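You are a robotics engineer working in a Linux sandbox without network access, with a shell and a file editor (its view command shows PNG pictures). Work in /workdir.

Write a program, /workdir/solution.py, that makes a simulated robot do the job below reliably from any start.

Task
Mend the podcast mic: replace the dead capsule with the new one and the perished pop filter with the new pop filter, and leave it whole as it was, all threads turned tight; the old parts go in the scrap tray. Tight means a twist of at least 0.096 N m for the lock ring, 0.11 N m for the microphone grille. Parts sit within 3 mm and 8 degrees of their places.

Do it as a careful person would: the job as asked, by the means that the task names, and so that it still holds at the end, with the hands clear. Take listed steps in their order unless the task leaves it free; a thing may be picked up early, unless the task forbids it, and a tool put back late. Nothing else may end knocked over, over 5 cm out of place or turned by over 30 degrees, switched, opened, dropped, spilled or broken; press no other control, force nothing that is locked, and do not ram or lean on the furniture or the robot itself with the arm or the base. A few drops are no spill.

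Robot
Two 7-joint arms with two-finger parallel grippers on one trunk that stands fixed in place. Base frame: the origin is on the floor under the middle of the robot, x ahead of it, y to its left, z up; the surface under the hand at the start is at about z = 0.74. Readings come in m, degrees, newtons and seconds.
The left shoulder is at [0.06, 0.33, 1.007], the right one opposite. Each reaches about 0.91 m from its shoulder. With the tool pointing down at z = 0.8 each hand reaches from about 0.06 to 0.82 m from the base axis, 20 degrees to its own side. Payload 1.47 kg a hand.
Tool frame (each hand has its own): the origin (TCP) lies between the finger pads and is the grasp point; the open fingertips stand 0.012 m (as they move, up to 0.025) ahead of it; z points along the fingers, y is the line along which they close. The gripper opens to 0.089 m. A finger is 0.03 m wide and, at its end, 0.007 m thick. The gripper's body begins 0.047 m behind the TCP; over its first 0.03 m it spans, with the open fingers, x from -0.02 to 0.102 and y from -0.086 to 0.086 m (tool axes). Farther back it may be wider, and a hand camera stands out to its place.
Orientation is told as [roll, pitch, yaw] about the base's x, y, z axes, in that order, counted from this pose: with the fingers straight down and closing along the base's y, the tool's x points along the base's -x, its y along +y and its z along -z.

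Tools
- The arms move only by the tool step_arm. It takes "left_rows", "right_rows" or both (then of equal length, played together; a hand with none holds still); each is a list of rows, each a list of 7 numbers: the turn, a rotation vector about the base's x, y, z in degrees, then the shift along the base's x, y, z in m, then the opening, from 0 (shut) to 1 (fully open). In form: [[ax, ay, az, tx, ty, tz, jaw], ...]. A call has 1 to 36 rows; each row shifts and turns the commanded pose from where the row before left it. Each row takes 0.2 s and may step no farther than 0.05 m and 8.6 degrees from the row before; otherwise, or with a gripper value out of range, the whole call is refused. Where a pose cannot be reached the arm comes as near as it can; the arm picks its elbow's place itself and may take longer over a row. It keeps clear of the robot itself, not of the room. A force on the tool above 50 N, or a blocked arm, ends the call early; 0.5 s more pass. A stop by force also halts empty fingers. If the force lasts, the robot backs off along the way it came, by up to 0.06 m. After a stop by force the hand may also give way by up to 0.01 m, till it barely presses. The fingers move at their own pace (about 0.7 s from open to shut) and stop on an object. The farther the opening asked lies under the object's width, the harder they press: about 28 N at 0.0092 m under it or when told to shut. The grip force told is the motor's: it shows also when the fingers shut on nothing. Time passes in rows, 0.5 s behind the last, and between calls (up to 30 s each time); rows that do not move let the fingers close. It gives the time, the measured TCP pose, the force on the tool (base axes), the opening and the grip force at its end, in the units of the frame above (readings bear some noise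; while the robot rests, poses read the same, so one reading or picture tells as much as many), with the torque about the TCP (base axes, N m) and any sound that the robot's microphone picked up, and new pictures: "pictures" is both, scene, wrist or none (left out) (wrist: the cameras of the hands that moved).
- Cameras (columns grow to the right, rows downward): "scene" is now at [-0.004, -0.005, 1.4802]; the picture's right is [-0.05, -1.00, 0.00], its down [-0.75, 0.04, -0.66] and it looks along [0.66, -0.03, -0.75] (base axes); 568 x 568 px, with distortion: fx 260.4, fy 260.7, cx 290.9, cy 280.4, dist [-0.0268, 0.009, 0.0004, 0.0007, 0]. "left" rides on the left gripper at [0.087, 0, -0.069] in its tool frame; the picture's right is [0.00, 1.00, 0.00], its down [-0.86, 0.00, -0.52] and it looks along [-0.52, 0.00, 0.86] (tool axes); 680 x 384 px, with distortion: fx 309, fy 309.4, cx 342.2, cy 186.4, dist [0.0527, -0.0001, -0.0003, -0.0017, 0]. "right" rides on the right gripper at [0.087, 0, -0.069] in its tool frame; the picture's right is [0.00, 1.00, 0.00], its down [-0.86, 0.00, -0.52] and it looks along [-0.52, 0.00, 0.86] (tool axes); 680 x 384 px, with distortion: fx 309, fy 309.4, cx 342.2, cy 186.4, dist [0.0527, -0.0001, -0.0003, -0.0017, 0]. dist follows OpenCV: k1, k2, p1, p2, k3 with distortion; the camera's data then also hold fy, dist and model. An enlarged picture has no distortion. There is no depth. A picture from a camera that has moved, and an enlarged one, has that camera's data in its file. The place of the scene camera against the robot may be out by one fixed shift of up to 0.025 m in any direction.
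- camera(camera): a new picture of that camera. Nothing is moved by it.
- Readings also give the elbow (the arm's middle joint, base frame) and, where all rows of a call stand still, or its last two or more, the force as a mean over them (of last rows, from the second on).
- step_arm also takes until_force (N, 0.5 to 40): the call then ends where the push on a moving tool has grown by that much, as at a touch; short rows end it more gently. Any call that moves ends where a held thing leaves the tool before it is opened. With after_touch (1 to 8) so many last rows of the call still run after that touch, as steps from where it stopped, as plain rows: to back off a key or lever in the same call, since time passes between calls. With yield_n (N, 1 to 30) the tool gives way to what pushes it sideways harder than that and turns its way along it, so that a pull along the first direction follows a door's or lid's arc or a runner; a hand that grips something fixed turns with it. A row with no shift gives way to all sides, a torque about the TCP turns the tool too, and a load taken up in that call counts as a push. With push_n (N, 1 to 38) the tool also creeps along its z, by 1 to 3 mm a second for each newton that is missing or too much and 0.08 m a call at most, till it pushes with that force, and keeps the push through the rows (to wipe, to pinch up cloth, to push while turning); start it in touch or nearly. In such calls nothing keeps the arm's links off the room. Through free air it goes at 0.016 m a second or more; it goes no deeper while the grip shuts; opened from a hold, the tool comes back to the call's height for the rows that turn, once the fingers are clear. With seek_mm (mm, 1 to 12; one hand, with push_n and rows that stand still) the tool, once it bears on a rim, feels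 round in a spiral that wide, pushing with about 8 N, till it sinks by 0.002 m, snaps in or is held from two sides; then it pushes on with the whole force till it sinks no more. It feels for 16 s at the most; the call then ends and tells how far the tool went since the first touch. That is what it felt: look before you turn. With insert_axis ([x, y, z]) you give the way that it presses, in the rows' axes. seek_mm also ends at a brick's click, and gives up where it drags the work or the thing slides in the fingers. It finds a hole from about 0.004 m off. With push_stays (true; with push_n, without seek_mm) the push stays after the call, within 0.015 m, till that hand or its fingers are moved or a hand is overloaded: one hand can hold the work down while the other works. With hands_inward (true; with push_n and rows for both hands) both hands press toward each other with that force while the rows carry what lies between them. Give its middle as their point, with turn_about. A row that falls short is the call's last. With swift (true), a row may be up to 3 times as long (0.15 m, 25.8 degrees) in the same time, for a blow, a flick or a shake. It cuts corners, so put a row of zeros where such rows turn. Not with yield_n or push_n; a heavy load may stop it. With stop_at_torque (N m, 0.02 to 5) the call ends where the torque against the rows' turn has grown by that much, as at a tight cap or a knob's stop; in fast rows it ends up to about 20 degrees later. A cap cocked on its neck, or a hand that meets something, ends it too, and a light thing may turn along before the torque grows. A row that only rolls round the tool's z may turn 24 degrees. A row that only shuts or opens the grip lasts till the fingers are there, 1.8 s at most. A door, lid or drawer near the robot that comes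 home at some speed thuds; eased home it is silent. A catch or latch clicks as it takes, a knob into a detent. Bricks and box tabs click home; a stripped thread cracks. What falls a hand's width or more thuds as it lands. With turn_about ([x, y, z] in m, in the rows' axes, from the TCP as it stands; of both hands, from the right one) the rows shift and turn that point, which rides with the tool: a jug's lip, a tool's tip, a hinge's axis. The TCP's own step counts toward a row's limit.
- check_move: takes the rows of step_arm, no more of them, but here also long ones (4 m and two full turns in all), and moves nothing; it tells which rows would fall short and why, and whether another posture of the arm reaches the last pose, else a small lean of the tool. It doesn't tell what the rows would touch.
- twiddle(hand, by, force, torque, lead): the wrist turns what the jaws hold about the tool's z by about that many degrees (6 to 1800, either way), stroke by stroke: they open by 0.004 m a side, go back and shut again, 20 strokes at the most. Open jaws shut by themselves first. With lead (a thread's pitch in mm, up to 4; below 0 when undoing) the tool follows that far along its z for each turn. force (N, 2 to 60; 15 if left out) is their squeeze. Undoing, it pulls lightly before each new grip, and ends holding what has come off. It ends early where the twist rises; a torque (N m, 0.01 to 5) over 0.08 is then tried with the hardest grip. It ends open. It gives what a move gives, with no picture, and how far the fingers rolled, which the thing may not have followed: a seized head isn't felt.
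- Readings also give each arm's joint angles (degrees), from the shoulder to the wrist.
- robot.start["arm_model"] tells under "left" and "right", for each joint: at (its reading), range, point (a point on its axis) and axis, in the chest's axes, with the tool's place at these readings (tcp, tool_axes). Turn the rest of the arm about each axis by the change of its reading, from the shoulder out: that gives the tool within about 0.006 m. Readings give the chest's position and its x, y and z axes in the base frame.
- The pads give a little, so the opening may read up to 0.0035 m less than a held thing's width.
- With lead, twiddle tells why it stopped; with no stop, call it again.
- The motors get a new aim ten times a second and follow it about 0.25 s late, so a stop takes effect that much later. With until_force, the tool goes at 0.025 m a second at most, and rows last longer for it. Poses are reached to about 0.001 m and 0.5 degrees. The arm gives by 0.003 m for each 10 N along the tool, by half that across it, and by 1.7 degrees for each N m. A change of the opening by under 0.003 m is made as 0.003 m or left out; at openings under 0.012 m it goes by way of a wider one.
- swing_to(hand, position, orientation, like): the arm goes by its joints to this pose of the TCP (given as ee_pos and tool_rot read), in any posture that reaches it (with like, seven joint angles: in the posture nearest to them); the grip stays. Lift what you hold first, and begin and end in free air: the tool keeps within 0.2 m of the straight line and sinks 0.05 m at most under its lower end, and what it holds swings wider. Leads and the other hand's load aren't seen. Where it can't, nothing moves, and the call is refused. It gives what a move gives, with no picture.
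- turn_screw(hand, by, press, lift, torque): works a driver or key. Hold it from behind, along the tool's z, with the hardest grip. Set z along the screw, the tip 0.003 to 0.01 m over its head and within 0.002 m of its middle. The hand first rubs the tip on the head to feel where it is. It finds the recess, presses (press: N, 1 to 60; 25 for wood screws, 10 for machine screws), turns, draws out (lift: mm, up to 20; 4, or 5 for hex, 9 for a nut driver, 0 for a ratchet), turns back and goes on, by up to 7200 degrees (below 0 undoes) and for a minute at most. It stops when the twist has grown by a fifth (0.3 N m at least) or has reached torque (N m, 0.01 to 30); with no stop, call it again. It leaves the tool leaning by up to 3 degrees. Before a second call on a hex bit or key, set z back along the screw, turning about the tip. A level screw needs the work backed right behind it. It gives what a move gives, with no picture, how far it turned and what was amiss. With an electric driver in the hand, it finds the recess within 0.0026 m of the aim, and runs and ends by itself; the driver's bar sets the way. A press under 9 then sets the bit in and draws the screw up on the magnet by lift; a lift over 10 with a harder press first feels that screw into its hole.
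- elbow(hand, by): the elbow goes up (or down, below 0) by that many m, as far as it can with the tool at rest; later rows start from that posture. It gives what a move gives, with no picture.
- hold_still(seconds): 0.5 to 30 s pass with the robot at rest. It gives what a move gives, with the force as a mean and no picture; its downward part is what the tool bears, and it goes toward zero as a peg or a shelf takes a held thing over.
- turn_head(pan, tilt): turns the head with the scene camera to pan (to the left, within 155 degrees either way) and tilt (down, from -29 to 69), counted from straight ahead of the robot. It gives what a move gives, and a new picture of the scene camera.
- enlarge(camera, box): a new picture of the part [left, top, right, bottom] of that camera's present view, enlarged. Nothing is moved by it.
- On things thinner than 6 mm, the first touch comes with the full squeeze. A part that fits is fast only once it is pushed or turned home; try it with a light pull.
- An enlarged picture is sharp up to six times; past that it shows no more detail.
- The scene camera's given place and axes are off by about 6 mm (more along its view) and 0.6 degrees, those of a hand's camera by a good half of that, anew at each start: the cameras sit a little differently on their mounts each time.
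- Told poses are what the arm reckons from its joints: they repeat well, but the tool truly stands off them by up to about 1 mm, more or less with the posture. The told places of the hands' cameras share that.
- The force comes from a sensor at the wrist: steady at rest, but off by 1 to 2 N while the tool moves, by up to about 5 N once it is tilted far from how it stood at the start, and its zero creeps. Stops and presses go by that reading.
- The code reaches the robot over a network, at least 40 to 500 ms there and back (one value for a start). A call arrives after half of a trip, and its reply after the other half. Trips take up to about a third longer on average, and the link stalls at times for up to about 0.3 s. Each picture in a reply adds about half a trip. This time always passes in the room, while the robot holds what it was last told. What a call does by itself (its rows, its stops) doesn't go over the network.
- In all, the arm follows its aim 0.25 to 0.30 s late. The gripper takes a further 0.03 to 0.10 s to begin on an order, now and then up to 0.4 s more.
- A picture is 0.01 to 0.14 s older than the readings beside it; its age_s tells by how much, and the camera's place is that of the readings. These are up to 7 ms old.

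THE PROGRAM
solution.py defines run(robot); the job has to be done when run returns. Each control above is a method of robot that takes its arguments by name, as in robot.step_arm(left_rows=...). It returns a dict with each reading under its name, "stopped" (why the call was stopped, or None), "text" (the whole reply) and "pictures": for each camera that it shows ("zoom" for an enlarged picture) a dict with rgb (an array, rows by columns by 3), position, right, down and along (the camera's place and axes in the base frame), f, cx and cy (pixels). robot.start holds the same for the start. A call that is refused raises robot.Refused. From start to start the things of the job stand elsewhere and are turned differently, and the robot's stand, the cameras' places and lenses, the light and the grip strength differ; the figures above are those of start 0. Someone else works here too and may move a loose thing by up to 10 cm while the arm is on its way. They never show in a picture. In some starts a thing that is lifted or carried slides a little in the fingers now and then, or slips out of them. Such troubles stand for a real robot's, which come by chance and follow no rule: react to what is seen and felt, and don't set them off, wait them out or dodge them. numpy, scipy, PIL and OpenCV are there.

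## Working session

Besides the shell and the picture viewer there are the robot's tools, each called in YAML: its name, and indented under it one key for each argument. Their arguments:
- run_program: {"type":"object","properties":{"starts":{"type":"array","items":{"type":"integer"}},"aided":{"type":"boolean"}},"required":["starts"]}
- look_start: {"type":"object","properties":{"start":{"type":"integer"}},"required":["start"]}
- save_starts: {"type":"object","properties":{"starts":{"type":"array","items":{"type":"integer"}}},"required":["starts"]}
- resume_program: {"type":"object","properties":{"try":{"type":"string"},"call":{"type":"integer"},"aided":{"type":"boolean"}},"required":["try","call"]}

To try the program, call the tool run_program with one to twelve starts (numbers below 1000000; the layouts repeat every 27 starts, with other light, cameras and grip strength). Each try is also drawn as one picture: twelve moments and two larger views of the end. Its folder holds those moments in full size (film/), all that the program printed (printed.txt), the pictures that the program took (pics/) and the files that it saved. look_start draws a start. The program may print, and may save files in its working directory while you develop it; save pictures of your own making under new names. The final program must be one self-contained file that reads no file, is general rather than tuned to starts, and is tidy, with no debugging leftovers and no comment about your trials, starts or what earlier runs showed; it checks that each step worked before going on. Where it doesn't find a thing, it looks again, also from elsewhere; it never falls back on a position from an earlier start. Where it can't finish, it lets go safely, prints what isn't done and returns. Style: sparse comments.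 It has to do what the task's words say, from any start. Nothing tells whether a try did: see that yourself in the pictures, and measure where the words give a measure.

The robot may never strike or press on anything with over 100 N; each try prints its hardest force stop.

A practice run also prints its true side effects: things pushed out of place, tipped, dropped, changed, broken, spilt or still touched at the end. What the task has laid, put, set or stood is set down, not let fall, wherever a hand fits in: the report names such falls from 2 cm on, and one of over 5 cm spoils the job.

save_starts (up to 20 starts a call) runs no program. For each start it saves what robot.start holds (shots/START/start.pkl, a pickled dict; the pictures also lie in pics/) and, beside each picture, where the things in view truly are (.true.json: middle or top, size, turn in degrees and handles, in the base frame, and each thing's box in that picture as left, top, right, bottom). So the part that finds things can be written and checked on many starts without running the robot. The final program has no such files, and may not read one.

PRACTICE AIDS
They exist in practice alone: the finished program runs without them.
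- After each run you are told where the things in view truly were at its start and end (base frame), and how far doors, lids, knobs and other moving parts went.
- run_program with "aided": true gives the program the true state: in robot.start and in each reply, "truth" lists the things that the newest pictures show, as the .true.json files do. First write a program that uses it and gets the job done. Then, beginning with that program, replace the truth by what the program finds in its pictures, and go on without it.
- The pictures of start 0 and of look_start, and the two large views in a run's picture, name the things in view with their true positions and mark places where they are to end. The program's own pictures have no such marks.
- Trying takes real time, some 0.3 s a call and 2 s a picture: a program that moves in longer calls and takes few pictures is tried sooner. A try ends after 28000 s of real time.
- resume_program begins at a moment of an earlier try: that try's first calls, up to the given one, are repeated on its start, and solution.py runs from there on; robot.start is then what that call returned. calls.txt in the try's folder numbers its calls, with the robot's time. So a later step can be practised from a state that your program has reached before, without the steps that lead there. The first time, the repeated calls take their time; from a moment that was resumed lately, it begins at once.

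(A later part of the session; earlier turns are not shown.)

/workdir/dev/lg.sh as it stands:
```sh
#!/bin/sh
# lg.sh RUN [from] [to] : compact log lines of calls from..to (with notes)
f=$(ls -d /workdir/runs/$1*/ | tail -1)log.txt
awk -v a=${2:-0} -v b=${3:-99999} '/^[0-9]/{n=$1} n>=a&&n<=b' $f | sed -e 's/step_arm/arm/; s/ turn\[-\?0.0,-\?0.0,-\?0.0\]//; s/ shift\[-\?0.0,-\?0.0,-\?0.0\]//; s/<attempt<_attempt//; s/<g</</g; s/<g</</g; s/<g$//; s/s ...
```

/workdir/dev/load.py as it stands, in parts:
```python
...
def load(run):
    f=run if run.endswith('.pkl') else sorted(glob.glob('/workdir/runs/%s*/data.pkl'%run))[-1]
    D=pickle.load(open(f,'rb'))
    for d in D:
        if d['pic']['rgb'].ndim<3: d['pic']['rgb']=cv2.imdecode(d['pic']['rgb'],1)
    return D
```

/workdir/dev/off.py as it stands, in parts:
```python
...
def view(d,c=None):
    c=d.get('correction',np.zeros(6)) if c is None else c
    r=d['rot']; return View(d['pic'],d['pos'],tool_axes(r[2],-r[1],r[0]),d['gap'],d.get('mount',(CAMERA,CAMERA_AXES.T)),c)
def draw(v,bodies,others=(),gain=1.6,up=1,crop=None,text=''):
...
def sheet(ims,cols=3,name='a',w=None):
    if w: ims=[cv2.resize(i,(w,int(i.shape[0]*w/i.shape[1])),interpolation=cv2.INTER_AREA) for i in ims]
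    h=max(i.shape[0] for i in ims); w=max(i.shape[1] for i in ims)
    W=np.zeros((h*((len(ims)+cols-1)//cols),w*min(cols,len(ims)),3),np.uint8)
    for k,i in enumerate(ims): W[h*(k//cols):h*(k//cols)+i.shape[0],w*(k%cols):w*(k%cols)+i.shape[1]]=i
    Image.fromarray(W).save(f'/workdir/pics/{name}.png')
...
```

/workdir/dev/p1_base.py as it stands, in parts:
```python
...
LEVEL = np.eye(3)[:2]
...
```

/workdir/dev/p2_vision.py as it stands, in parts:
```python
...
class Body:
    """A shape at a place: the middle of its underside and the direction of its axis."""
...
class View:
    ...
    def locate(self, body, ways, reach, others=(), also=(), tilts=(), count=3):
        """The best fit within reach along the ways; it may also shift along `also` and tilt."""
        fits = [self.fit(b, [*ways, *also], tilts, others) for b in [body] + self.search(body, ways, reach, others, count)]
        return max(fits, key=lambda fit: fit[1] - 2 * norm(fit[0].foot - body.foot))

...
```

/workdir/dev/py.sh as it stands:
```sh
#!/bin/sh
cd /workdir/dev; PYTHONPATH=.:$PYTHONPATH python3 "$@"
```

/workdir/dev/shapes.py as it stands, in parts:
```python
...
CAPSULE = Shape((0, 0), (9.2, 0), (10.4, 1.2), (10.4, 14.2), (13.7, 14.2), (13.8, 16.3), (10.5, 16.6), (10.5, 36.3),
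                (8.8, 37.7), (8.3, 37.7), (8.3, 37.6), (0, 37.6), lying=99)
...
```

```bash
cd /workdir/dev; W=235 ./lg.sh 061_start15 182 260
```

```text
182 364.9 arm L n2 shift[0.0,0.0,48.6] jaw0.0396 -> p[0.7469,0.2676,0.8866] r[0.0,0.1,99.8] F[0.5,0.4,-0.2] M[-0.06,0.07,0.0] gap0.0395 g0.0 j[19,55,-30,52,25,78,-85] @move<go<fly<rest<travel<pick
183 367.4 arm L n6 turn[0.0,0.0,-98.4] jaw0.0396 -> p[0.7469,0.2669,0.8872] r[0.1,0.0,1.4] F[0.5,0.9,0.2] M[-0.14,0.06,0.0] gap0.0395 g0.0 j[8,52,-6,53,5,75,-175] @move<go<fly<rest<travel<pick
184 371.3 arm L n14 turn[-0.0,-0.0,13.6] shift[-346.9,112.9,143.0] jaw0.0396 -> p[0.3994,0.3801,1.0296] r[0.0,0.2,14.9] F[0.2,0.1,-0.1] M[0.0,0.05,0.0] gap0.0395 g0.1 j[6,-27,-12,132,-6,75,-168] @move<go<fly<rest<travel<pick
185 376.0 arm R n15 turn[-2.5,-9.7,2.0] shift[385.8,206.5,-142.3] jaw0.0436 -> p[0.7865,-0.1751,0.8886] r[0.0,-9.9,-13.2] F[-0.1,0.0,-0.1] M[0.0,-0.01,0.0] gap0.0431 g0.0 j[18,60,-13,42,7,70,-156] @move<go<fly<travel<pick<fetch
186 378.6 arm R n4 turn[-0.0,-0.1,0.0] shift[3.3,1.6,-54.3] jaw0.0436 -> p[0.79,-0.1734,0.8331] r[0.0,-9.9,-13.2] F[0.0,-0.3,-0.1] M[0.04,0.0,0.01] gap0.0431 g0.1 j[18,63,-12,46,7,63,-156] @move<go<fly<travel<pick<fetch
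187 378.6 enlarge R box=[210,90,473,238] pic59 @zoom<sight<pick<fetch<put_on
# SIGHT new capsule False upright 0 [0.793, -0.174, 0.7588] err[-3.0, -3.0, -0.1] tilt0 q0.85 d[3.5, 2.4, 0.0] t0.0
188 378.6 camera R pic60 @look<spot<find<pick<fetch<put_on
189 378.6 enlarge R box=[204,81,489,242] pic61 @zoom<sight<spot<find<pick
# SIGHT new capsule False upright 0 [0.792, -0.171, 0.7588] err[-4.0, 0.0, -0.1] tilt0 q0.86 d[4.3, -0.6, 0.0] t0.0 | col[0.22, -0.26, -0.54, 0.04] n118 True
190 384.2 arm R n3 shift[-3.9,-0.8,53.7] jaw0.0436 -> p[0.7855,-0.1735,0.8866] r[0.0,-9.9,-13.2] F[0.0,-0.3,-0.4] M[0.03,0.0,0.01] gap0.0431 g0.1 j[20,60,-15,43,9,69,-157] @move<go<fly<travel<find<pick
191 386.5 arm R n6 turn[1.4,9.9,10.0] shift[-71.0,-16.7,112.9] jaw0.0436 -> p[0.7149,-0.1901,0.9994] r[0.0,-0.1,-3.0] F[0.1,0.0,-0.5] M[-0.01,0.02,0.0] gap0.0431 g0.2 j[17,48,-11,42,8,91,-168] @move<go<fly<travel<find<pick
192 386.5 camera R pic62 @look<spot<find<pick<fetch<put_on
193 386.5 enlarge R box=[296,125,428,199] pic63 @zoom<sight<spot<find<pick
# SIGHT new capsule True upright 0 [0.7937, -0.1718, 0.7648] err[-2.3, -0.8, 5.9] tilt0 q0.84 d[7.8, -0.5, 0.0] t0.0 | col[0.27, -0.41, -0.56, 0.04] n114 True
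194 390.4 arm R n4 shift[75.5,19.5,0.0] jaw0.0436 -> p[0.7246,-0.188,0.9993] r[0.0,-0.2,-3.0] F[0.1,-0.3,-0.4] M[0.06,0.01,0.01] gap0.0431 g0.1 j[14,61,-10,18,9,101,-166] EXTRA {'right hand out of reach,approached as far as the arm can
195 391.7 arm R n3 turn[0.0,0.2,0.0] shift[65.7,17.0,0.6] jaw0.0436 -> p[0.7241,-0.1885,0.9989] r[0.0,0.0,-3.0] F[0.1,-0.5,-0.2] M[0.06,0.02,-0.01] gap0.0431 g0.1 j[14,60,-10,21,8,100,-167] EXTRA {'right hand out of reach,approached as
196 393.1 arm R n1 jaw0.0551 -> p[0.7243,-0.1884,0.9988] r[0.0,0.0,-3.0] F[0.1,-0.4,-0.1] M[0.05,0.03,-0.01] gap0.0553 g0.1 j[14,60,-10,21,9,100,-167] @jaws<recover<_attempt2
197 395.7 arm R n8 shift[0.0,0.0,-111.6] jaw0.0551 -> p[0.7239,-0.1881,0.8868] r[0.0,0.0,-3.0] F[0.1,-0.2,0.0] M[0.03,0.02,-0.01] gap0.0553 g0.1 j[15,48,-5,60,4,72,-167] @move<recover<_attempt2
198 397.2 arm R n2 turn[-1.4,-9.9,-9.8] shift[62.3,16.7,0.0] jaw0.0436 -> p[0.7864,-0.171,0.8865] r[0.3,-9.7,-13.2] F[0.1,-0.3,-0.5] M[0.04,0.01,0.0] gap0.0431 g0.1 j[16,60,-7,42,2,70,-154] @move<go<fly<travel<pick<fetch
199 399.0 arm R n4 turn[-0.3,-0.2,0.0] shift[3.9,0.2,-46.7] jaw0.0436 -> p[0.7897,-0.1714,0.84] r[-0.1,-10.1,-13.0] F[0.0,-0.6,-0.2] M[0.07,0.01,0.01] gap0.0431 g0.1 j[16,62,-7,45,2,64,-154] @move<go<fly<travel<pick<fetch
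200 399.0 enlarge R box=[212,91,473,238] pic64 @zoom<sight<pick<fetch<put_on
# SIGHT new capsule False upright 0 [0.7937, -0.1718, 0.7648] err[-2.3, -0.8, 5.9] tilt0 q0.57 d[-2.6, 0.9, 0.0] t0.0 | REC upright q0.57 e2.7
201 399.0 camera R pic65 @look<spot<find<pick<fetch<put_on
202 399.0 enlarge R box=[205,77,481,232] pic66 @zoom<sight<spot<find<pick
# SIGHT new capsule False upright 0 [0.792, -0.171, 0.7588] err[-4.0, 0.0, -0.1] tilt0 q0.83 d[3.5, -0.5, 0.0] t0.0 | col[0.22, -0.26, -0.51, 0.04] n118 True
203 399.0 enlarge R box=[0,0,321,181] pic67 @zoom<sight<spot<find<pick
# SIGHT new capsule False upright 0 [0.732, -0.267, 0.7588] err[-64.0, -96.0, -0.1] tilt0 q0.09 d[-4.8, -11.3, 0.0] t0.0 | REC flipped q0.07 e-1.2
204 426.0 arm R n3 turn[0.1,0.0,0.0] shift[-3.9,-0.9,47.3] jaw0.0436 -> p[0.7857,-0.1719,0.887] r[-0.1,-10.1,-13.0] F[0.1,-0.2,-0.4] M[0.01,0.02,0.0] gap0.0431 g0.1 j[16,59,-6,43,1,69,-154] @move<go<fly<travel<find<pick
205 428.4 arm R n6 turn[1.4,9.9,10.0] shift[-74.4,-17.5,112.8] jaw0.0436 -> p[0.7116,-0.1902,1.0005] r[-0.2,0.0,-3.1] F[0.2,-0.2,-0.2] M[0.02,0.03,0.0] gap0.0431 g0.0 j[13,46,-2,44,2,90,-165] @move<go<fly<travel<find<pick
206 428.4 camera R pic68 @look<spot<find<pick<fetch<put_on
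207 428.4 enlarge R box=[297,127,428,201] pic69 @zoom<sight<spot<find<pick
# SIGHT new capsule True upright 0 [0.7928, -0.1718, 0.7648] err[-3.2, -0.8, 5.9] tilt0 q0.83 d[7.2, -0.6, 0.0] t0.0 | col[0.27, -0.36, -0.57, 0.04] n114 True
208 438.6 arm R n36 shift[60.5,14.5,-163.4] jaw0.0436 until_force=5 -> p[0.7618,-0.1774,0.8608] r[-0.1,-0.3,-3.1] F[0.2,-0.2,-0.1] M[0.03,0.03,0.0] gap0.0431 g0.1 j[12,72,-1,22,1,86,-165] EXTRA {'right hand out of reach,approached as f
209 440.2 arm R n10 shift[17.3,4.2,-46.7] jaw0.0436 until_force=5 -> p[0.7642,-0.177,0.8503] r[-0.1,-0.5,-3.0] F[0.1,-0.3,-0.2] M[0.04,0.02,0.0] gap0.0431 g0.0 j[12,71,0,24,0,84,-165] EXTRA {'right hand out of reach,approached as far a
210 440.2 enlarge R box=[264,159,441,259] pic70 @zoom<sight<pick<fetch<put_on
# SIGHT new capsule True upright 0 [0.7921, -0.1718, 0.7648] err[-3.9, -0.8, 5.9] tilt0 q0.67 d[-0.7, 0.0, 0.0] t0.0
211 443.0 arm R n3 turn[0.1,0.5,0.0] shift[24.5,6.0,-60.3] jaw0.0436 -> p[0.7624,-0.1779,0.8506] r[0.4,0.0,-3.0] F[0.0,-0.4,-0.2] M[0.06,0.0,0.0] gap0.0431 g0.1 j[12,73,0,20,0,86,-165] EXTRA {'right hand out of reach,approached as far 
212 444.3 arm R n3 turn[-0.4,0.0,-0.0] shift[26.3,6.9,-60.6] jaw0.0436 -> p[0.7624,-0.1773,0.8461] r[-0.2,0.0,-3.0] F[0.2,-0.5,-0.1] M[0.06,0.02,-0.01] gap0.0431 g0.0 j[12,73,0,21,0,86,-165] EXTRA {'right hand out of reach,approached a
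213 445.7 arm R n1 jaw0.0551 -> p[0.7625,-0.1773,0.8466] r[-0.1,0.0,-3.0] F[0.1,-0.5,-0.1] M[0.08,0.02,-0.01] gap0.0553 g0.0 j[12,73,0,21,0,86,-165] @jaws<recover<_attempt2
214 447.5 arm R n4 turn[0.2,-0.0,-0.0] shift[-15.6,-3.4,41.2] jaw0.0551 -> p[0.747,-0.1804,0.8861] r[-0.2,0.1,-3.1] F[0.1,-0.3,-0.5] M[0.04,0.03,-0.01] gap0.0553 g0.0 j[12,58,1,42,-1,80,-164] @move<recover<_attempt2
215 449.8 arm R n2 turn[-1.4,-9.9,-9.8] shift[38.0,8.9,0.0] jaw0.0436 -> p[0.7846,-0.1725,0.887] r[0.1,-9.8,-12.5] F[0.1,-0.1,-0.2] M[0.01,0.02,-0.01] gap0.0431 g0.1 j[14,58,-2,44,-2,69,-154] @move<go<fly<travel<pick<fetch
216 452.4 arm R n4 turn[-0.1,-0.1,0.0] shift[4.1,1.4,-47.1] jaw0.0436 -> p[0.7891,-0.1704,0.8408] r[0.0,-10.2,-12.8] F[0.2,0.2,0.0] M[-0.03,0.05,-0.01] gap0.0431 g0.0 j[15,61,-2,46,-3,63,-152] @move<go<fly<travel<pick<fetch
217 452.4 enlarge R box=[209,88,470,236] pic71 @zoom<sight<pick<fetch<put_on
# SIGHT new capsule True upright 0 [0.7918, -0.1711, 0.7648] err[-4.2, -0.1, 5.9] tilt0 q0.62 d[-0.3, 0.7, 0.0] t0.0
218 456.9 arm R n12 turn[0.0,0.1,-0.0] shift[-0.5,0.4,-50.3] jaw0.0436 until_force=5 -> p[0.7882,-0.1704,0.7901] r[0.0,-10.2,-12.8] F[0.1,0.0,0.0] M[0.01,0.02,0.01] gap0.0431 g0.0 j[14,64,-2,50,-3,57,-152] @move<lower<pick<fetch<put_on
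219 456.9 enlarge R box=[206,162,476,314] pic72 @zoom<sight<pick<fetch<put_on
# SIGHT new capsule False upright 0 [0.7918, -0.1711, 0.7648] err[-4.2, -0.1, 5.9] tilt0 q0.57 d[-4.6, 0.5, 0.0] t0.0
220 459.3 arm R n1 jaw0.0551 -> p[0.7883,-0.1704,0.7904] r[0.0,-10.2,-12.8] F[0.0,0.0,0.0] M[0.0,0.0,0.0] gap0.0553 g0.0 j[14,64,-2,50,-3,57,-152] @jaws<recover<_attempt2
221 461.9 arm R n8 turn[0.0,0.2,-0.0] shift[-3.9,-0.9,97.2] jaw0.0551 -> p[0.784,-0.1705,0.8876] r[-0.1,-9.7,-12.8] F[-0.1,0.2,-0.2] M[-0.03,-0.01,-0.01] gap0.0553 g0.0 j[14,59,-1,43,-4,70,-152] @move<recover<_attempt2
222 463.5 arm R n3 turn[-0.0,0.0,0.1] shift[4.1,1.0,-47.3] jaw0.0436 -> p[0.7886,-0.1699,0.8398] r[-0.1,-9.7,-12.8] F[0.2,-0.1,0.2] M[0.01,0.05,0.0] gap0.0431 g0.1 j[14,62,-1,45,-4,64,-152] @move<go<fly<travel<pick<fetch
223 463.5 enlarge R box=[210,91,471,238] pic73 @zoom<sight<pick<fetch<put_on
# SIGHT new capsule False upright 0 [0.7918, -0.1711, 0.7648] err[-4.2, -0.1, 5.9] tilt0 q0.59 d[-0.4, 0.3, 0.0] t0.0 | REC upright q0.56 e2.9
224 463.5 camera R pic74 @look<spot<find<pick<fetch<put_on
225 463.5 enlarge R box=[204,81,477,235] pic75 @zoom<sight<spot<find<pick
# SIGHT new capsule False upright 0 [0.792, -0.171, 0.7588] err[-4.0, 0.0, -0.1] tilt0 q0.84 d[3.6, -0.3, 0.0] t0.0 | col[0.19, -0.25, -0.57, 0.04] n118 True
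226 477.0 arm R n3 turn[0.0,-0.2,-0.0] shift[-3.9,-0.9,47.5] jaw0.0436 -> p[0.7842,-0.1709,0.8875] r[0.0,-10.3,-12.8] F[0.1,-0.3,-0.1] M[0.05,0.02,0.01] gap0.0431 g0.0 j[14,58,0,45,-5,68,-152] @move<go<fly<travel<find<pick
227 479.2 arm R n6 turn[1.4,10.0,10.0] shift[-70.9,-17.2,112.6] jaw0.0436 -> p[0.7134,-0.1878,1.0006] r[0.0,-0.2,-2.8] F[0.1,-0.1,0.2] M[0.02,0.03,0.0] gap0.0431 g0.1 j[12,47,0,43,0,90,-165] @move<go<fly<travel<find<pick
228 479.2 camera R pic76 @look<spot<find<pick<fetch<put_on
229 479.2 enlarge R box=[294,125,425,199] pic77 @zoom<sight<spot<find<pick
# SIGHT new capsule True upright 0 [0.7934, -0.1715, 0.7648] err[-2.6, -0.5, 5.9] tilt0 q0.83 d[7.9, -0.3, 0.0] t0.0 | col[0.27, -0.4, -0.49, 0.04] n114 True
230 488.8 arm R n36 turn[0.0,0.1,-0.0] shift[59.5,13.4,-163.5] jaw0.0436 until_force=5 -> p[0.76,-0.1778,0.8696] r[0.0,-0.2,-2.8] F[0.3,-0.2,0.4] M[0.03,0.03,0.0] gap0.0431 g0.0 j[12,70,1,24,-1,86,-165] EXTRA {'right hand out of reach,
231 490.6 arm R n10 shift[17.0,3.9,-46.7] jaw0.0436 until_force=5 -> p[0.7632,-0.1766,0.8552] r[0.1,-0.4,-2.8] F[0.1,-0.2,-0.1] M[0.02,0.02,0.0] gap0.0431 g0.0 j[12,73,1,20,-1,87,-165] EXTRA {'right hand out of reach,approached as far 
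232 490.6 enlarge R box=[265,158,437,255] pic78 @zoom<sight<pick<fetch<put_on
# SIGHT new capsule True upright 0 [0.7927, -0.1714, 0.7648] err[-3.3, -0.4, 5.9] tilt0 q0.67 d[-0.7, 0.1, 0.0] t0.0
233 493.0 arm R n4 turn[-0.1,0.4,-0.0] shift[26.1,5.9,-65.2] jaw0.0436 -> p[0.7617,-0.1775,0.8552] r[0.1,0.0,-2.8] F[0.2,-0.2,-0.3] M[0.02,0.03,-0.01] gap0.0431 g0.1 j[12,71,1,24,-1,85,-165] EXTRA {'right hand out of reach,approached a
234 494.4 arm R n4 turn[-0.1,0.0,-0.0] shift[27.6,6.8,-65.2] jaw0.0436 -> p[0.7616,-0.1775,0.8517] r[0.0,0.0,-2.8] F[0.2,-0.1,-0.3] M[0.01,0.04,0.0] gap0.0431 g0.1 j[12,70,1,26,-1,84,-165] EXTRA {'right hand out of reach,approached as 
235 495.8 arm R n1 jaw0.0551 -> p[0.7617,-0.1775,0.852] r[0.1,0.0,-2.8] F[0.1,0.0,-0.4] M[0.0,0.04,0.0] gap0.0553 g0.2 j[12,70,1,26,-1,84,-165] @jaws<recover<_attempt2
236 498.2 arm R n3 shift[-15.6,-3.4,35.6] jaw0.0551 -> p[0.7461,-0.1803,0.8864] r[0.1,0.0,-2.8] F[0.2,0.0,0.1] M[0.0,0.04,0.0] gap0.0553 g0.0 j[12,58,0,43,0,79,-165] @move<recover<_attempt2
237 499.8 arm R n2 turn[-1.4,-9.9,-10.0] shift[39.4,9.4,0.0] jaw0.0436 -> p[0.7857,-0.1708,0.8868] r[0.2,-10.2,-12.5] F[0.0,0.2,-0.2] M[-0.03,0.0,-0.01] gap0.0431 g0.1 j[15,59,-4,44,-1,68,-154] @move<go<fly<travel<pick<fetch
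238 501.5 arm R n4 turn[-0.1,0.2,-0.0] shift[3.7,0.3,-46.9] jaw0.0436 -> p[0.7892,-0.1711,0.8395] r[-0.4,-10.0,-12.9] F[-0.1,0.3,-0.4] M[-0.04,-0.01,0.0] gap0.0431 g0.0 j[15,62,-4,45,-2,64,-153] @move<go<fly<travel<pick<fetch
239 501.5 enlarge R box=[212,90,474,238] pic79 @zoom<sight<pick<fetch<put_on
# SIGHT new capsule False upright 0 [0.7927, -0.1714, 0.7648] err[-3.3, -0.4, 5.9] tilt0 q0.59 d[-0.4, 0.3, 0.0] t0.0 | REC upright q0.58 e4.1 | col[0.22, -0.26, -0.62, 0.04] n118 True
240 501.5 camera R pic80 @look<spot<find<pick<fetch<put_on
241 501.5 enlarge R box=[206,79,481,234] pic81 @zoom<sight<spot<find<pick
# SIGHT new capsule False upright 0 [0.792, -0.171, 0.7588] err[-4.0, 0.0, -0.1] tilt0 q0.86 d[4.5, -0.8, 0.0] t0.0 | col[0.23, -0.26, -0.61, 0.04] n118 True
242 515.0 arm R n3 turn[0.2,-0.0,-0.0] shift[-3.9,-0.9,47.5] jaw0.0436 -> p[0.786,-0.1722,0.8872] r[0.1,-9.8,-13.0] F[0.1,0.0,0.0] M[0.0,0.01,-0.01] gap0.0431 g0.1 j[15,59,-3,42,-2,70,-153] @move<go<fly<travel<find<pick
243 517.1 arm R n6 turn[1.3,9.8,10.0] shift[-71.0,-16.5,112.7] jaw0.0436 -> p[0.7142,-0.1886,1.0013] r[-0.1,-0.1,-2.9] F[0.1,-0.2,0.3] M[0.03,0.03,-0.01] gap0.0431 g0.1 j[12,47,1,42,-1,90,-164] @move<go<fly<travel<find<pick
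244 517.1 camera R pic82 @look<spot<find<pick<fetch<put_on
245 517.1 enlarge R box=[296,127,426,201] pic83 @zoom<sight<spot<find<pick
# SIGHT new capsule True upright 0 [0.7946, -0.1716, 0.7648] err[-1.4, -0.6, 5.9] tilt0 q0.85 d[6.1, -0.3, 0.0] t0.0 | col[0.28, -0.35, -0.59, 0.04] n114 True
246 527.0 arm R n36 shift[59.7,13.7,-163.5] jaw0.0436 until_force=5 -> p[0.7604,-0.1778,0.8687] r[-0.1,-0.3,-2.9] F[0.3,-0.1,-0.4] M[0.02,0.03,0.0] gap0.0431 g0.0 j[12,71,2,21,-2,87,-164] EXTRA {'right hand out of reach,approached as f
247 528.5 arm R n10 shift[17.1,3.9,-46.8] jaw0.0436 until_force=5 -> p[0.7615,-0.1772,0.859] r[-0.1,-0.2,-2.9] F[0.0,0.0,-0.4] M[-0.01,0.01,-0.01] gap0.0431 g0.1 j[12,69,0,27,0,84,-165] EXTRA {'right hand out of reach,approached as far
248 528.5 enlarge R box=[269,160,437,255] pic84 @zoom<sight<pick<fetch<put_on
# SIGHT new capsule True upright 0 [0.7926, -0.1717, 0.7648] err[-3.4, -0.7, 5.9] tilt0 q0.67 d[-2.1, -0.1, 0.0] t0.0
249 531.2 arm R n4 turn[0.1,0.2,0.0] shift[27.7,6.3,-69.0] jaw0.0436 -> p[0.7645,-0.1772,0.8487] r[0.5,-0.4,-3.0] F[-0.1,0.0,0.1] M[0.0,-0.01,0.0] gap0.0431 g0.0 j[12,72,0,23,0,84,-165] EXTRA {'right hand out of reach,approached as far
250 532.5 arm R n3 turn[-0.5,0.4,-0.0] shift[24.7,6.3,-58.7] jaw0.0436 -> p[0.7622,-0.1774,0.8469] r[-0.3,0.0,-3.0] F[0.3,0.1,0.0] M[-0.01,0.05,0.0] gap0.0431 g0.0 j[12,72,0,23,0,85,-165] EXTRA {'right hand out of reach,approached as f
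251 533.9 arm R n1 jaw0.0551 -> p[0.7622,-0.1774,0.8468] r[-0.3,0.0,-3.0] F[0.3,0.0,0.0] M[-0.01,0.06,0.0] gap0.0553 g0.0 j[12,72,0,23,0,85,-165] @jaws<recover<_attempt2
252 536.5 arm R n4 turn[0.3,-0.0,0.0] shift[-15.6,-3.4,40.4] jaw0.0551 -> p[0.7467,-0.1797,0.8882] r[0.2,0.0,-2.9] F[0.1,-0.2,-0.1] M[0.03,0.02,-0.01] gap0.0553 g0.0 j[12,58,0,42,0,80,-165] @move<recover<_attempt2
253 538.0 arm R n2 turn[-1.4,-9.9,-9.8] shift[38.7,9.1,0.0] jaw0.0436 -> p[0.7842,-0.1711,0.8877] r[0.2,-9.9,-12.2] F[0.1,0.1,-0.6] M[-0.01,0.0,-0.01] gap0.0431 g0.1 j[15,58,-3,44,-2,69,-154] @move<go<fly<travel<pick<fetch
254 539.8 arm R n4 turn[-0.2,-0.0,-0.0] shift[4.7,0.3,-47.6] jaw0.0436 -> p[0.7903,-0.1706,0.8406] r[-0.3,-10.0,-12.6] F[0.1,0.2,-0.1] M[-0.02,0.02,-0.01] gap0.0431 g0.0 j[15,62,-3,45,-2,64,-153] @move<go<fly<travel<pick<fetch
255 539.8 enlarge R box=[210,88,472,235] pic85 @zoom<sight<pick<fetch<put_on
# SIGHT new capsule True upright 0 [0.7922, -0.1711, 0.7648] err[-3.8, -0.1, 5.9] tilt0 q0.62 d[-0.4, 0.6, 0.0] t0.0
256 544.5 arm R n12 turn[0.1,-0.0,-0.0] shift[-0.8,0.5,-50.3] jaw0.0436 until_force=5 -> p[0.7888,-0.1703,0.7898] r[-0.3,-10.0,-12.6] F[0.1,-0.3,-0.3] M[0.04,0.02,0.0] gap0.0431 g0.0 j[15,65,-3,48,-3,58,-152] @move<lower<pick<fetch<put
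257 544.5 enlarge R box=[206,162,476,315] pic86 @zoom<sight<pick<fetch<put_on
# SIGHT new capsule False upright 0 [0.7922, -0.1711, 0.7648] err[-3.8, -0.1, 5.9] tilt0 q0.56 d[-5.0, 0.6, 0.0] t0.0
258 547.0 arm R n1 jaw0.0551 -> p[0.7889,-0.1704,0.7902] r[-0.3,-10.0,-12.6] F[0.1,-0.3,-0.3] M[0.05,0.02,0.01] gap0.0553 g0.0 j[15,65,-3,48,-3,58,-152] @jaws<recover<_attempt2
259 549.6 arm R n8 turn[0.3,-0.1,0.1] shift[-3.9,-0.9,97.5] jaw0.0551 -> p[0.7853,-0.1708,0.8872] r[0.2,-9.9,-12.7] F[0.2,-0.1,-0.6] M[0.02,0.02,0.0] gap0.0553 g0.0 j[14,59,-2,43,-3,69,-153] @move<recover<_attempt2
260 553.6 arm R n15 turn[2.4,9.7,-2.4] shift[-384.9,-208.8,142.7] jaw0.0551 -> p[0.4003,-0.3798,1.0301] r[0.2,0.0,-15.0] F[0.3,-0.3,-0.6] M[0.05,0.04,0.0] gap0.0553 g0.0 j[4,-27,-10,132,-5,75,-169] @move<go<fly<rest
```

```bash
cd /workdir/dev; cat debug.py debug2.py load.py off.py dsheet.py res.py; ls /workdir/runs/061_start15 | head -20
```

```text
# ---- debug layer ----
import pickle as _pickle, sys as _sys, time as _time, traceback as _tb, builtins as _b
class Spy:
    def __init__(s, robot):
        s.r = robot; s.start = robot.start; s.Refused = robot.Refused; s.truth = {}; s.now = {}; s.data = []; s.n = 0
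        s.log = open('log.txt', 'w'); s.t = 0; s.last = robot.start; s.up('start', {}, robot.start); s.cpu = _time.process_time()
    def note(s, *a):
        s.log.write('# ' + ' '.join(str(np.round(x, 4).tolist()) if isinstance(x, (np.ndarray, float)) else str(x) for x in a) + '\n'); s.log.flush()
    def where(s):
        f = _sys._getframe(2); names = []
        while f:
            if f.f_code.co_name not in ('<lambda>', 'call', 'run', '_run', '<module>', 'play', 'up') and 'solution' in f.f_code.co_filename: names.append(f.f_code.co_name)
            f = f.f_back
        return '<'.join(names[:6])
    def up(s, name, k, r):
        t = r.get('truth')
        if t is not None:
            s.now = {x['name']: x for x in (t['things'] if isinstance(t, dict) else t)}; s.truth.update(s.now)
        s.t = r.get('t', s.t); s.last = {**s.last, **{a: b for a, b in r.items() if a != 'pictures'}}
        side = 'left' if 'left_rows' in k or k.get('hand') == 'left' or k.get('camera') == 'left' else 'right'
        d = ''
        for key, v in k.items():
            if key.endswith('_rows'):
                a = np.array(v); d += ' n%d turn%s shift%s jaw%.4f' % (len(a), np.round(a[:, :3].sum(0), 1).tolist(), np.round(a[:, 3:6].sum(0) * 1000, 1).tolist(), a[-1, 6] * 0.089)
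            elif key not in ('hand', 'camera'): d += ' %s=%s' % (key, v)
        L = s.last; g = lambda n: L.get(side + '_' + n)
        line = '%d %.1f %s %s%s' % (s.n, s.t, name, side[0].upper(), d)
        if name not in ('camera', 'enlarge'):
            line += ' -> p%s r%s F%s M%s gap%s g%s j%s' % (g('ee_pos'), g('tool_rot'), g('ft_force'), g('moment'), g('finger_gap'), g('gripper_force'), [round(x) for x in g('joint angles')])
        if r.get('stopped'): line += ' STOP ' + str(r['stopped'])
        extra = {a: r[a] for a in r if a not in s.start and 'joints allow' not in a and 'mean' not in a and not any(w in a for w in ('taken', 'times'))}
        if extra and name != 'start': line += ' EXTRA ' + str(extra)
        for cam, p in (r.get('pictures') or {}).items():
            line += ' pic%d' % len(s.data)
            s.data.append(dict(tag=s.where() + ' ' + cam, pic=p, truth=dict(s.now), all=dict(s.truth), side=side, pos=np.array(g('ee_pos')), rot=np.array(g('tool_rot')), gap=g('finger_gap'), t=s.t, call=s.n))
        s.log.write(line.replace(', ', ',') + ' @' + s.where() + '\n'); s.log.flush(); s.n += 1
        return r
    def __getattr__(s, n):
        def call(**k): return s.up(n, k, getattr(s.r, n)(**k))
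        return call
    def save(s):
        for d in s.data:
            d['pic'] = {**d['pic'], 'rgb': cv2.imencode('.png', d['pic']['rgb'])[1]}
        _pickle.dump(s.data, open('data.pkl', 'wb'))
_view = Hand.view
def _hview(self, picture):
    self.robot.data[-1].update(mount=self.mount, correction=self.correction.copy(), mat=getattr(self, 'mat', None)); return _view(self, picture)
Hand.view = _hview
_run = run
def run(robot):
    global SPY
    SPY = Spy(robot)
    try:
        _run(SPY)
    except Exception:
        print(_tb.format_exc()[-1500:]); SPY.note(_tb.format_exc())
    print('t %.0f calls %d cpu %.0f' % (SPY.t, SPY.n, _time.process_time() - SPY.cpu)); SPY.save()

_TN = {'grille': 'microphone grille'}
def _truth(part):
    t = SPY.now.get(_TN.get(part.name, part.name))
    return t
def _wrap(cls, name, after):
    f = getattr(cls, name)
    def g(self, *a, **k):
        try: r = f(self, *a, **k)
        except Trouble as e:
            SPY.note('!!', name, 'raised', e); raise
        try: after(self, r, *a, **k)
        except Exception as e: SPY.note('debug error', name, repr(e))
        return r
    setattr(cls, name, g)
_Q = []
def _loc(self, r, body, *a, **k): _Q.append('q%.2f d%s t%.1f' % (r[1], np.round((r[0].foot - body.foot) * 1000, 1).tolist(), r[0].tilt))
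_wrap(View, 'locate', _loc)
_wrap(View, 'recognise', lambda s, r, body, reach, others=(): _Q.append('REC %s q%.2f e%.1f' % (r[0].posture, r[1], s.evidence(r[0], others))))
def _ll(self, r, hand, view, part, body):
    c = view.colours_of(body, self.in_view(hand, part)) - hand.mat
    _Q.append('col%s n%d %s' % (np.round(np.median(c, 0).astype(float), 2).tolist() if len(c) else None, len(c), r))
_wrap(Job, 'looks_like', _ll)
def _q():
    s = ' | '.join(_Q); _Q.clear(); return s
def _err(part, body):
    t = _truth(part)
    if t is None or body is None: return 'truth? ' + ('unseen' if t is None else str((t['centre'], t['tilt'])))
    return 'err%s tilt%s' % (np.round((body.middle - t['centre']) * 1000, 1).tolist(), t['tilt'])
_wrap(Job, 'sight', lambda s, r, hand, part, *a, **k: SPY.note('SIGHT', part.name, r, part.body.posture, round(bearing(part.body.axis)), part.body.middle, _err(part, part.body), _q()))
_wrap(Job, 'inspect', lambda s, r, hand: SPY.note('INSPECT', hand.load.name, r, 'held', np.round(hand.held.foot * 1000, 1), _err(hand.load, hand.carried), _q()))
_wrap(Job, 'seen_on_mic', lambda s, r, part: SPY.note('ONMIC', part.name, r, _err(part, s.on_mic(part)), _q()))
def _mic(s):
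    t = SPY.now.get('podcast mic'); return 'true %s yaw %s' % (t['centre'], t['yaw']) if t else ''
_wrap(Job, 'go_over_mic', lambda s, r: SPY.note('MIC', s.mic, _mic(s), _q()))
_wrap(Job, 'calibrate', lambda s, r, hand: SPY.note('CALIB', hand.side, hand.correction * 1000, s.mic, _mic(s), _q()))
_wrap(Job, 'survey', lambda s, r: SPY.note('SURVEY mic', s.mic, 'tray', *(s.tray or [None]), *[h.mat.astype(float) for h in s.hands]))
_wrap(Job, 'screw', lambda s, r, part: SPY.note('SCREW', part.name, r))
def _park(s, r, hand, *a):
    SPY.data.append(dict(tag='map', pic=dict(rgb=np.dstack([s.free * np.uint8(200)] * 3)), call=SPY.n))
_wrap(Job, 'park', _park)
_cal = calibrate
def calibrate(*a, **k):
    r = _cal(*a, **k); _Q.append('apart %s' % (np.round((r[1][0].foot - r[1][1].foot)[:2] * 1000, 1))); return r
_att = Job.attempt
def _attempt(self, step, *a):
    SPY.note('==== STEP', step.__name__, *[p.name for p in a], 't', SPY.t, 'call', SPY.n); return _att(self, step, *a)
Job.attempt = _attempt
_STATES = {}
def _b2(b): return None if b is None else (b.foot.tolist(), b.axis.tolist())
def _state(j):
    return dict(mic=None if j.mic is None else np.array(j.mic).tolist(), tray=j.tray and (float(j.tray[0]), j.tray[1].tolist(), j.tray[2].tolist()), worker=j.worker and j.worker.side,
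        free=np.packbits(j.free).tobytes(), stack=[p.name for p in j.stack], parts={p.name: (_b2(p.body), None if p.near is None else list(p.near)) for p in j.parts},
        hands=[dict(correction=h.correction.tolist(), mat=None if h.mat is None else h.mat.tolist(), resting=h.resting, load=h.load and h.load.name, held=_b2(h.held) if h.load else None, opening=float(h.opening)) for h in j.hands])
_att2 = Job.attempt
def _attempt2(self, step, *a):
    _STATES[SPY.n - 1] = (step.__name__, [p.name for p in a], _state(self)); _pickle.dump(_STATES, open('states.pkl', 'wb'))
    return _att2(self, step, *a)
Job.attempt = _attempt2
import pickle,glob,cv2,numpy as np
def load(run):
    f=run if run.endswith('.pkl') else sorted(glob.glob('/workdir/runs/%s*/data.pkl'%run))[-1]
    D=pickle.load(open(f,'rb'))
    for d in D:
        if d['pic']['rgb'].ndim<3: d['pic']['rgb']=cv2.imdecode(d['pic']['rgb'],1)
    return D
"""offline helpers"""
import sys,os,json,glob; sys.path.insert(0,'/workdir/dev')
from load import load
from PIL import Image
for f in ('p1_base','p2_vision','shapes'):
    if os.path.exists(f'/workdir/dev/{f}.py'): exec(compile(open(f'/workdir/dev/{f}.py').read(),f,'exec'))
np.set_printoptions(precision=2,suppress=True,linewidth=170)
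CAMERA=np.array([0.087,0,-0.069]); CAMERA_AXES=np.array([[0.0,1.0,0.0],[-0.855,0.0,-0.5186],[-0.5186,0.0,0.855]])
def view(d,c=None):
    c=d.get('correction',np.zeros(6)) if c is None else c
    r=d['rot']; return View(d['pic'],d['pos'],tool_axes(r[2],-r[1],r[0]),d['gap'],d.get('mount',(CAMERA,CAMERA_AXES.T)),c)
def draw(v,bodies,others=(),gain=1.6,up=1,crop=None,text=''):
    im=np.clip(v.rgb*gain,0,255).astype(np.uint8)
    if up!=1: im=cv2.resize(im,None,fx=up,fy=up,interpolation=cv2.INTER_CUBIC)
    for b in bodies:
        P,N=v.edges(b,[o for o in list(bodies)+list(others) if o is not b])
        for u in v.project(P): cv2.circle(im,tuple(((u+.5)*up*8-4).round().astype(int)),8,(255,0,255),-1,cv2.LINE_AA,3)
    if crop is not None:
        c=(v.project(bodies[0].middle)*up).astype(int); h=int(crop*v.scale(bodies[0].middle)*up)
        im=cv2.resize(cv2.getRectSubPix(im,(2*h,2*h),(float(c[0]),float(c[1]))),(440,440),interpolation=cv2.INTER_AREA)
    cv2.putText(im,text,(3,14),0,0.45,(255,255,0),1)
    return im
def sheet(ims,cols=3,name='a',w=None):
    if w: ims=[cv2.resize(i,(w,int(i.shape[0]*w/i.shape[1])),interpolation=cv2.INTER_AREA) for i in ims]
    h=max(i.shape[0] for i in ims); w=max(i.shape[1] for i in ims)
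    W=np.zeros((h*((len(ims)+cols-1)//cols),w*min(cols,len(ims)),3),np.uint8)
    for k,i in enumerate(ims): W[h*(k//cols):h*(k//cols)+i.shape[0],w*(k%cols):w*(k%cols)+i.shape[1]]=i
    Image.fromarray(W).save(f'/workdir/pics/{name}.png')
XY=np.eye(3)[:2]
def rough(views,m):
    A=[];b=[]
    for v in views:
        v.correct(np.zeros(6)); f=v.search(Body(FOAM,at(m,0.846)),np.eye(3),0.02); f,q=v.fit(f,np.eye(3))
        A.append(np.hstack([np.eye(3)[:,:2],-v.tool])); b.append(f.foot-UP*0.846)
    p=np.linalg.lstsq(np.vstack(A),np.concatenate(b),rcond=None)[0]
    return p[:2],np.r_[p[2:],0,0,0]
def stats(v,b,others=()):
    P,N,T,W=v.match(b,others,0.0015); e=v.misfit(P,N,T)*1000
    L=(P-b.foot)@b.axes; out=np.sign(((v.project(P+0.001*(L*[1,1,0]/np.hypot(L[:,0],L[:,1])[:,None])@b.axes.T)-v.project(P))*N).sum(1))
    eye=(v.eye-b.foot)@b.axes; ang=np.abs(wrapped(np.degrees(np.arctan2(L[:,1],L[:,0])-np.arctan2(eye[1],eye[0]))))
    return np.c_[np.hypot(L[:,0],L[:,1])*1000,L[:,2]*1000,ang,-e*out,W]
def table(S,shape):
    S=np.vstack(S); used=np.zeros(len(S),bool)
    for r,z in shape.corners*1000:
        k=(abs(S[:,0]-r)<0.02)&(abs(S[:,1]-z)<0.02); used|=k
        if k.any(): print('  r%.1f z%.1f'%(r,z),' '.join('%3d:%5.2f(%d w%.1f)'%(a,np.median(S[j,3]),j.sum(),S[j,4].mean()) for a in range(0,180,30) for j in [k&(S[:,2]>=a)&(S[:,2]<a+30.01)] if j.any()))
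    k=~used
    if k.any(): print('  sides',' '.join('z%d:%5.2f(%d w%.1f)'%(a,np.median(S[j,3]),j.sum(),S[j,4].mean()) for a in range(0,70,8) for j in [k&(S[:,1]>=a)&(S[:,1]<a+8)] if j.any()))
import sys,pickle,re
from PIL import Image,ImageDraw
from load import load
D=load(sys.argv[1]); pat=sys.argv[2]
cols=int(sys.argv[3]) if len(sys.argv)>3 else 3; w=int(sys.argv[4]) if len(sys.argv)>4 else 520
S=[(i,d) for i,d in enumerate(D) if re.search(pat,d['tag'])]
ims=[Image.fromarray(d['pic']['rgb']) for i,d in S]
ims=[i.resize((w,int(i.height*w/i.width))) for i in ims]
h=max(i.height for i in ims)
W=Image.new('RGB',(w*min(cols,len(ims)),h*((len(ims)+cols-1)//cols)))
for k,(im,(i,d)) in enumerate(zip(ims,S)):
    ImageDraw.Draw(im).text((4,4),'%d %s'%(i,d['tag']),fill=(255,255,0)); W.paste(im,(w*(k%cols),h*(k//cols)))
W.save('/workdir/pics/a.png'); print(len(S),W.size)
"""res.py RUN CALL : append a resume harness (state saved at that call) to solution.py"""
import sys,glob,pickle,zlib,base64
S=pickle.load(open(sorted(glob.glob('/workdir/runs/%s*/states.pkl'%sys.argv[1]))[-1],'rb'))
if len(sys.argv)<3: print({k:v[:2] for k,v in S.items()}); sys.exit()
s=S[int(sys.argv[2])]
open('/workdir/solution.py','a').write('''
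import zlib as _z, base64 as _64
_STEP, _ARGS, _S = _pickle.loads(_z.decompress(_64.b64decode(%r)))
_steps = Job.steps
def _rsteps(j):
    P = {p.name: p for p in j.parts}; B = lambda p, b: b and Body(p.shape, np.array(b[0]), np.array(b[1]))
    j.mic = np.array(_S['mic']); j.tray = _S['tray'] and tuple(np.array(v) for v in _S['tray']); j.worker = j.left if _S['worker'] == 'left' else j.right
    j.free = np.unpackbits(np.frombuffer(_S['free'], np.uint8))[:j.free.size].reshape(j.free.shape) > 0
    j.stack = [P[n] for n in _S['stack']]
    for n, (b, near) in _S['parts'].items(): P[n].body = B(P[n], b); P[n].near = None if near is None else np.array(near)
    for h, d in zip(j.hands, _S['hands']):
        h.correction = np.array(d['correction']); h.mat = np.array(d['mat']); h.resting = d['resting']; h.opening = d['opening']
        h.load = d['load'] and P[d['load']]; h.held = B(h.load, d['held']); h.slipped_at = h.position
    steps = _steps(j); i = [(s[1].__name__, [p.name for p in s[2:]]) for s in steps].index((_STEP, _ARGS))
    return steps[i:i + %d]
Job.steps = _rsteps
'''%(base64.b64encode(zlib.compress(pickle.dumps(s))).decode(), int(sys.argv[3]) if len(sys.argv)>3 else 99))
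print(s[:2])
calls.txt
data.pkl
film
film.png
log.txt
pics
printed.txt
solution.py
states.pkl
```

```bash
cd /workdir/dev; cat > /tmp/v.py <<'EOF'
from off import *
D=load('061_start15')
ims=[]
for i in (59,60,63,72):
    d=D[i]; v=view(d)
    b=Body(CAPSULE,np.array([.796,-.171,.74]))
    b,q=v.locate(b,LEVEL,0.006)
    ims.append(draw(v,[b],text='%d q%.2f'%(i,q)))
sheet(ims,2,w=680)
EOF
./py.sh /tmp/v.py
```

```text
(no output)
```

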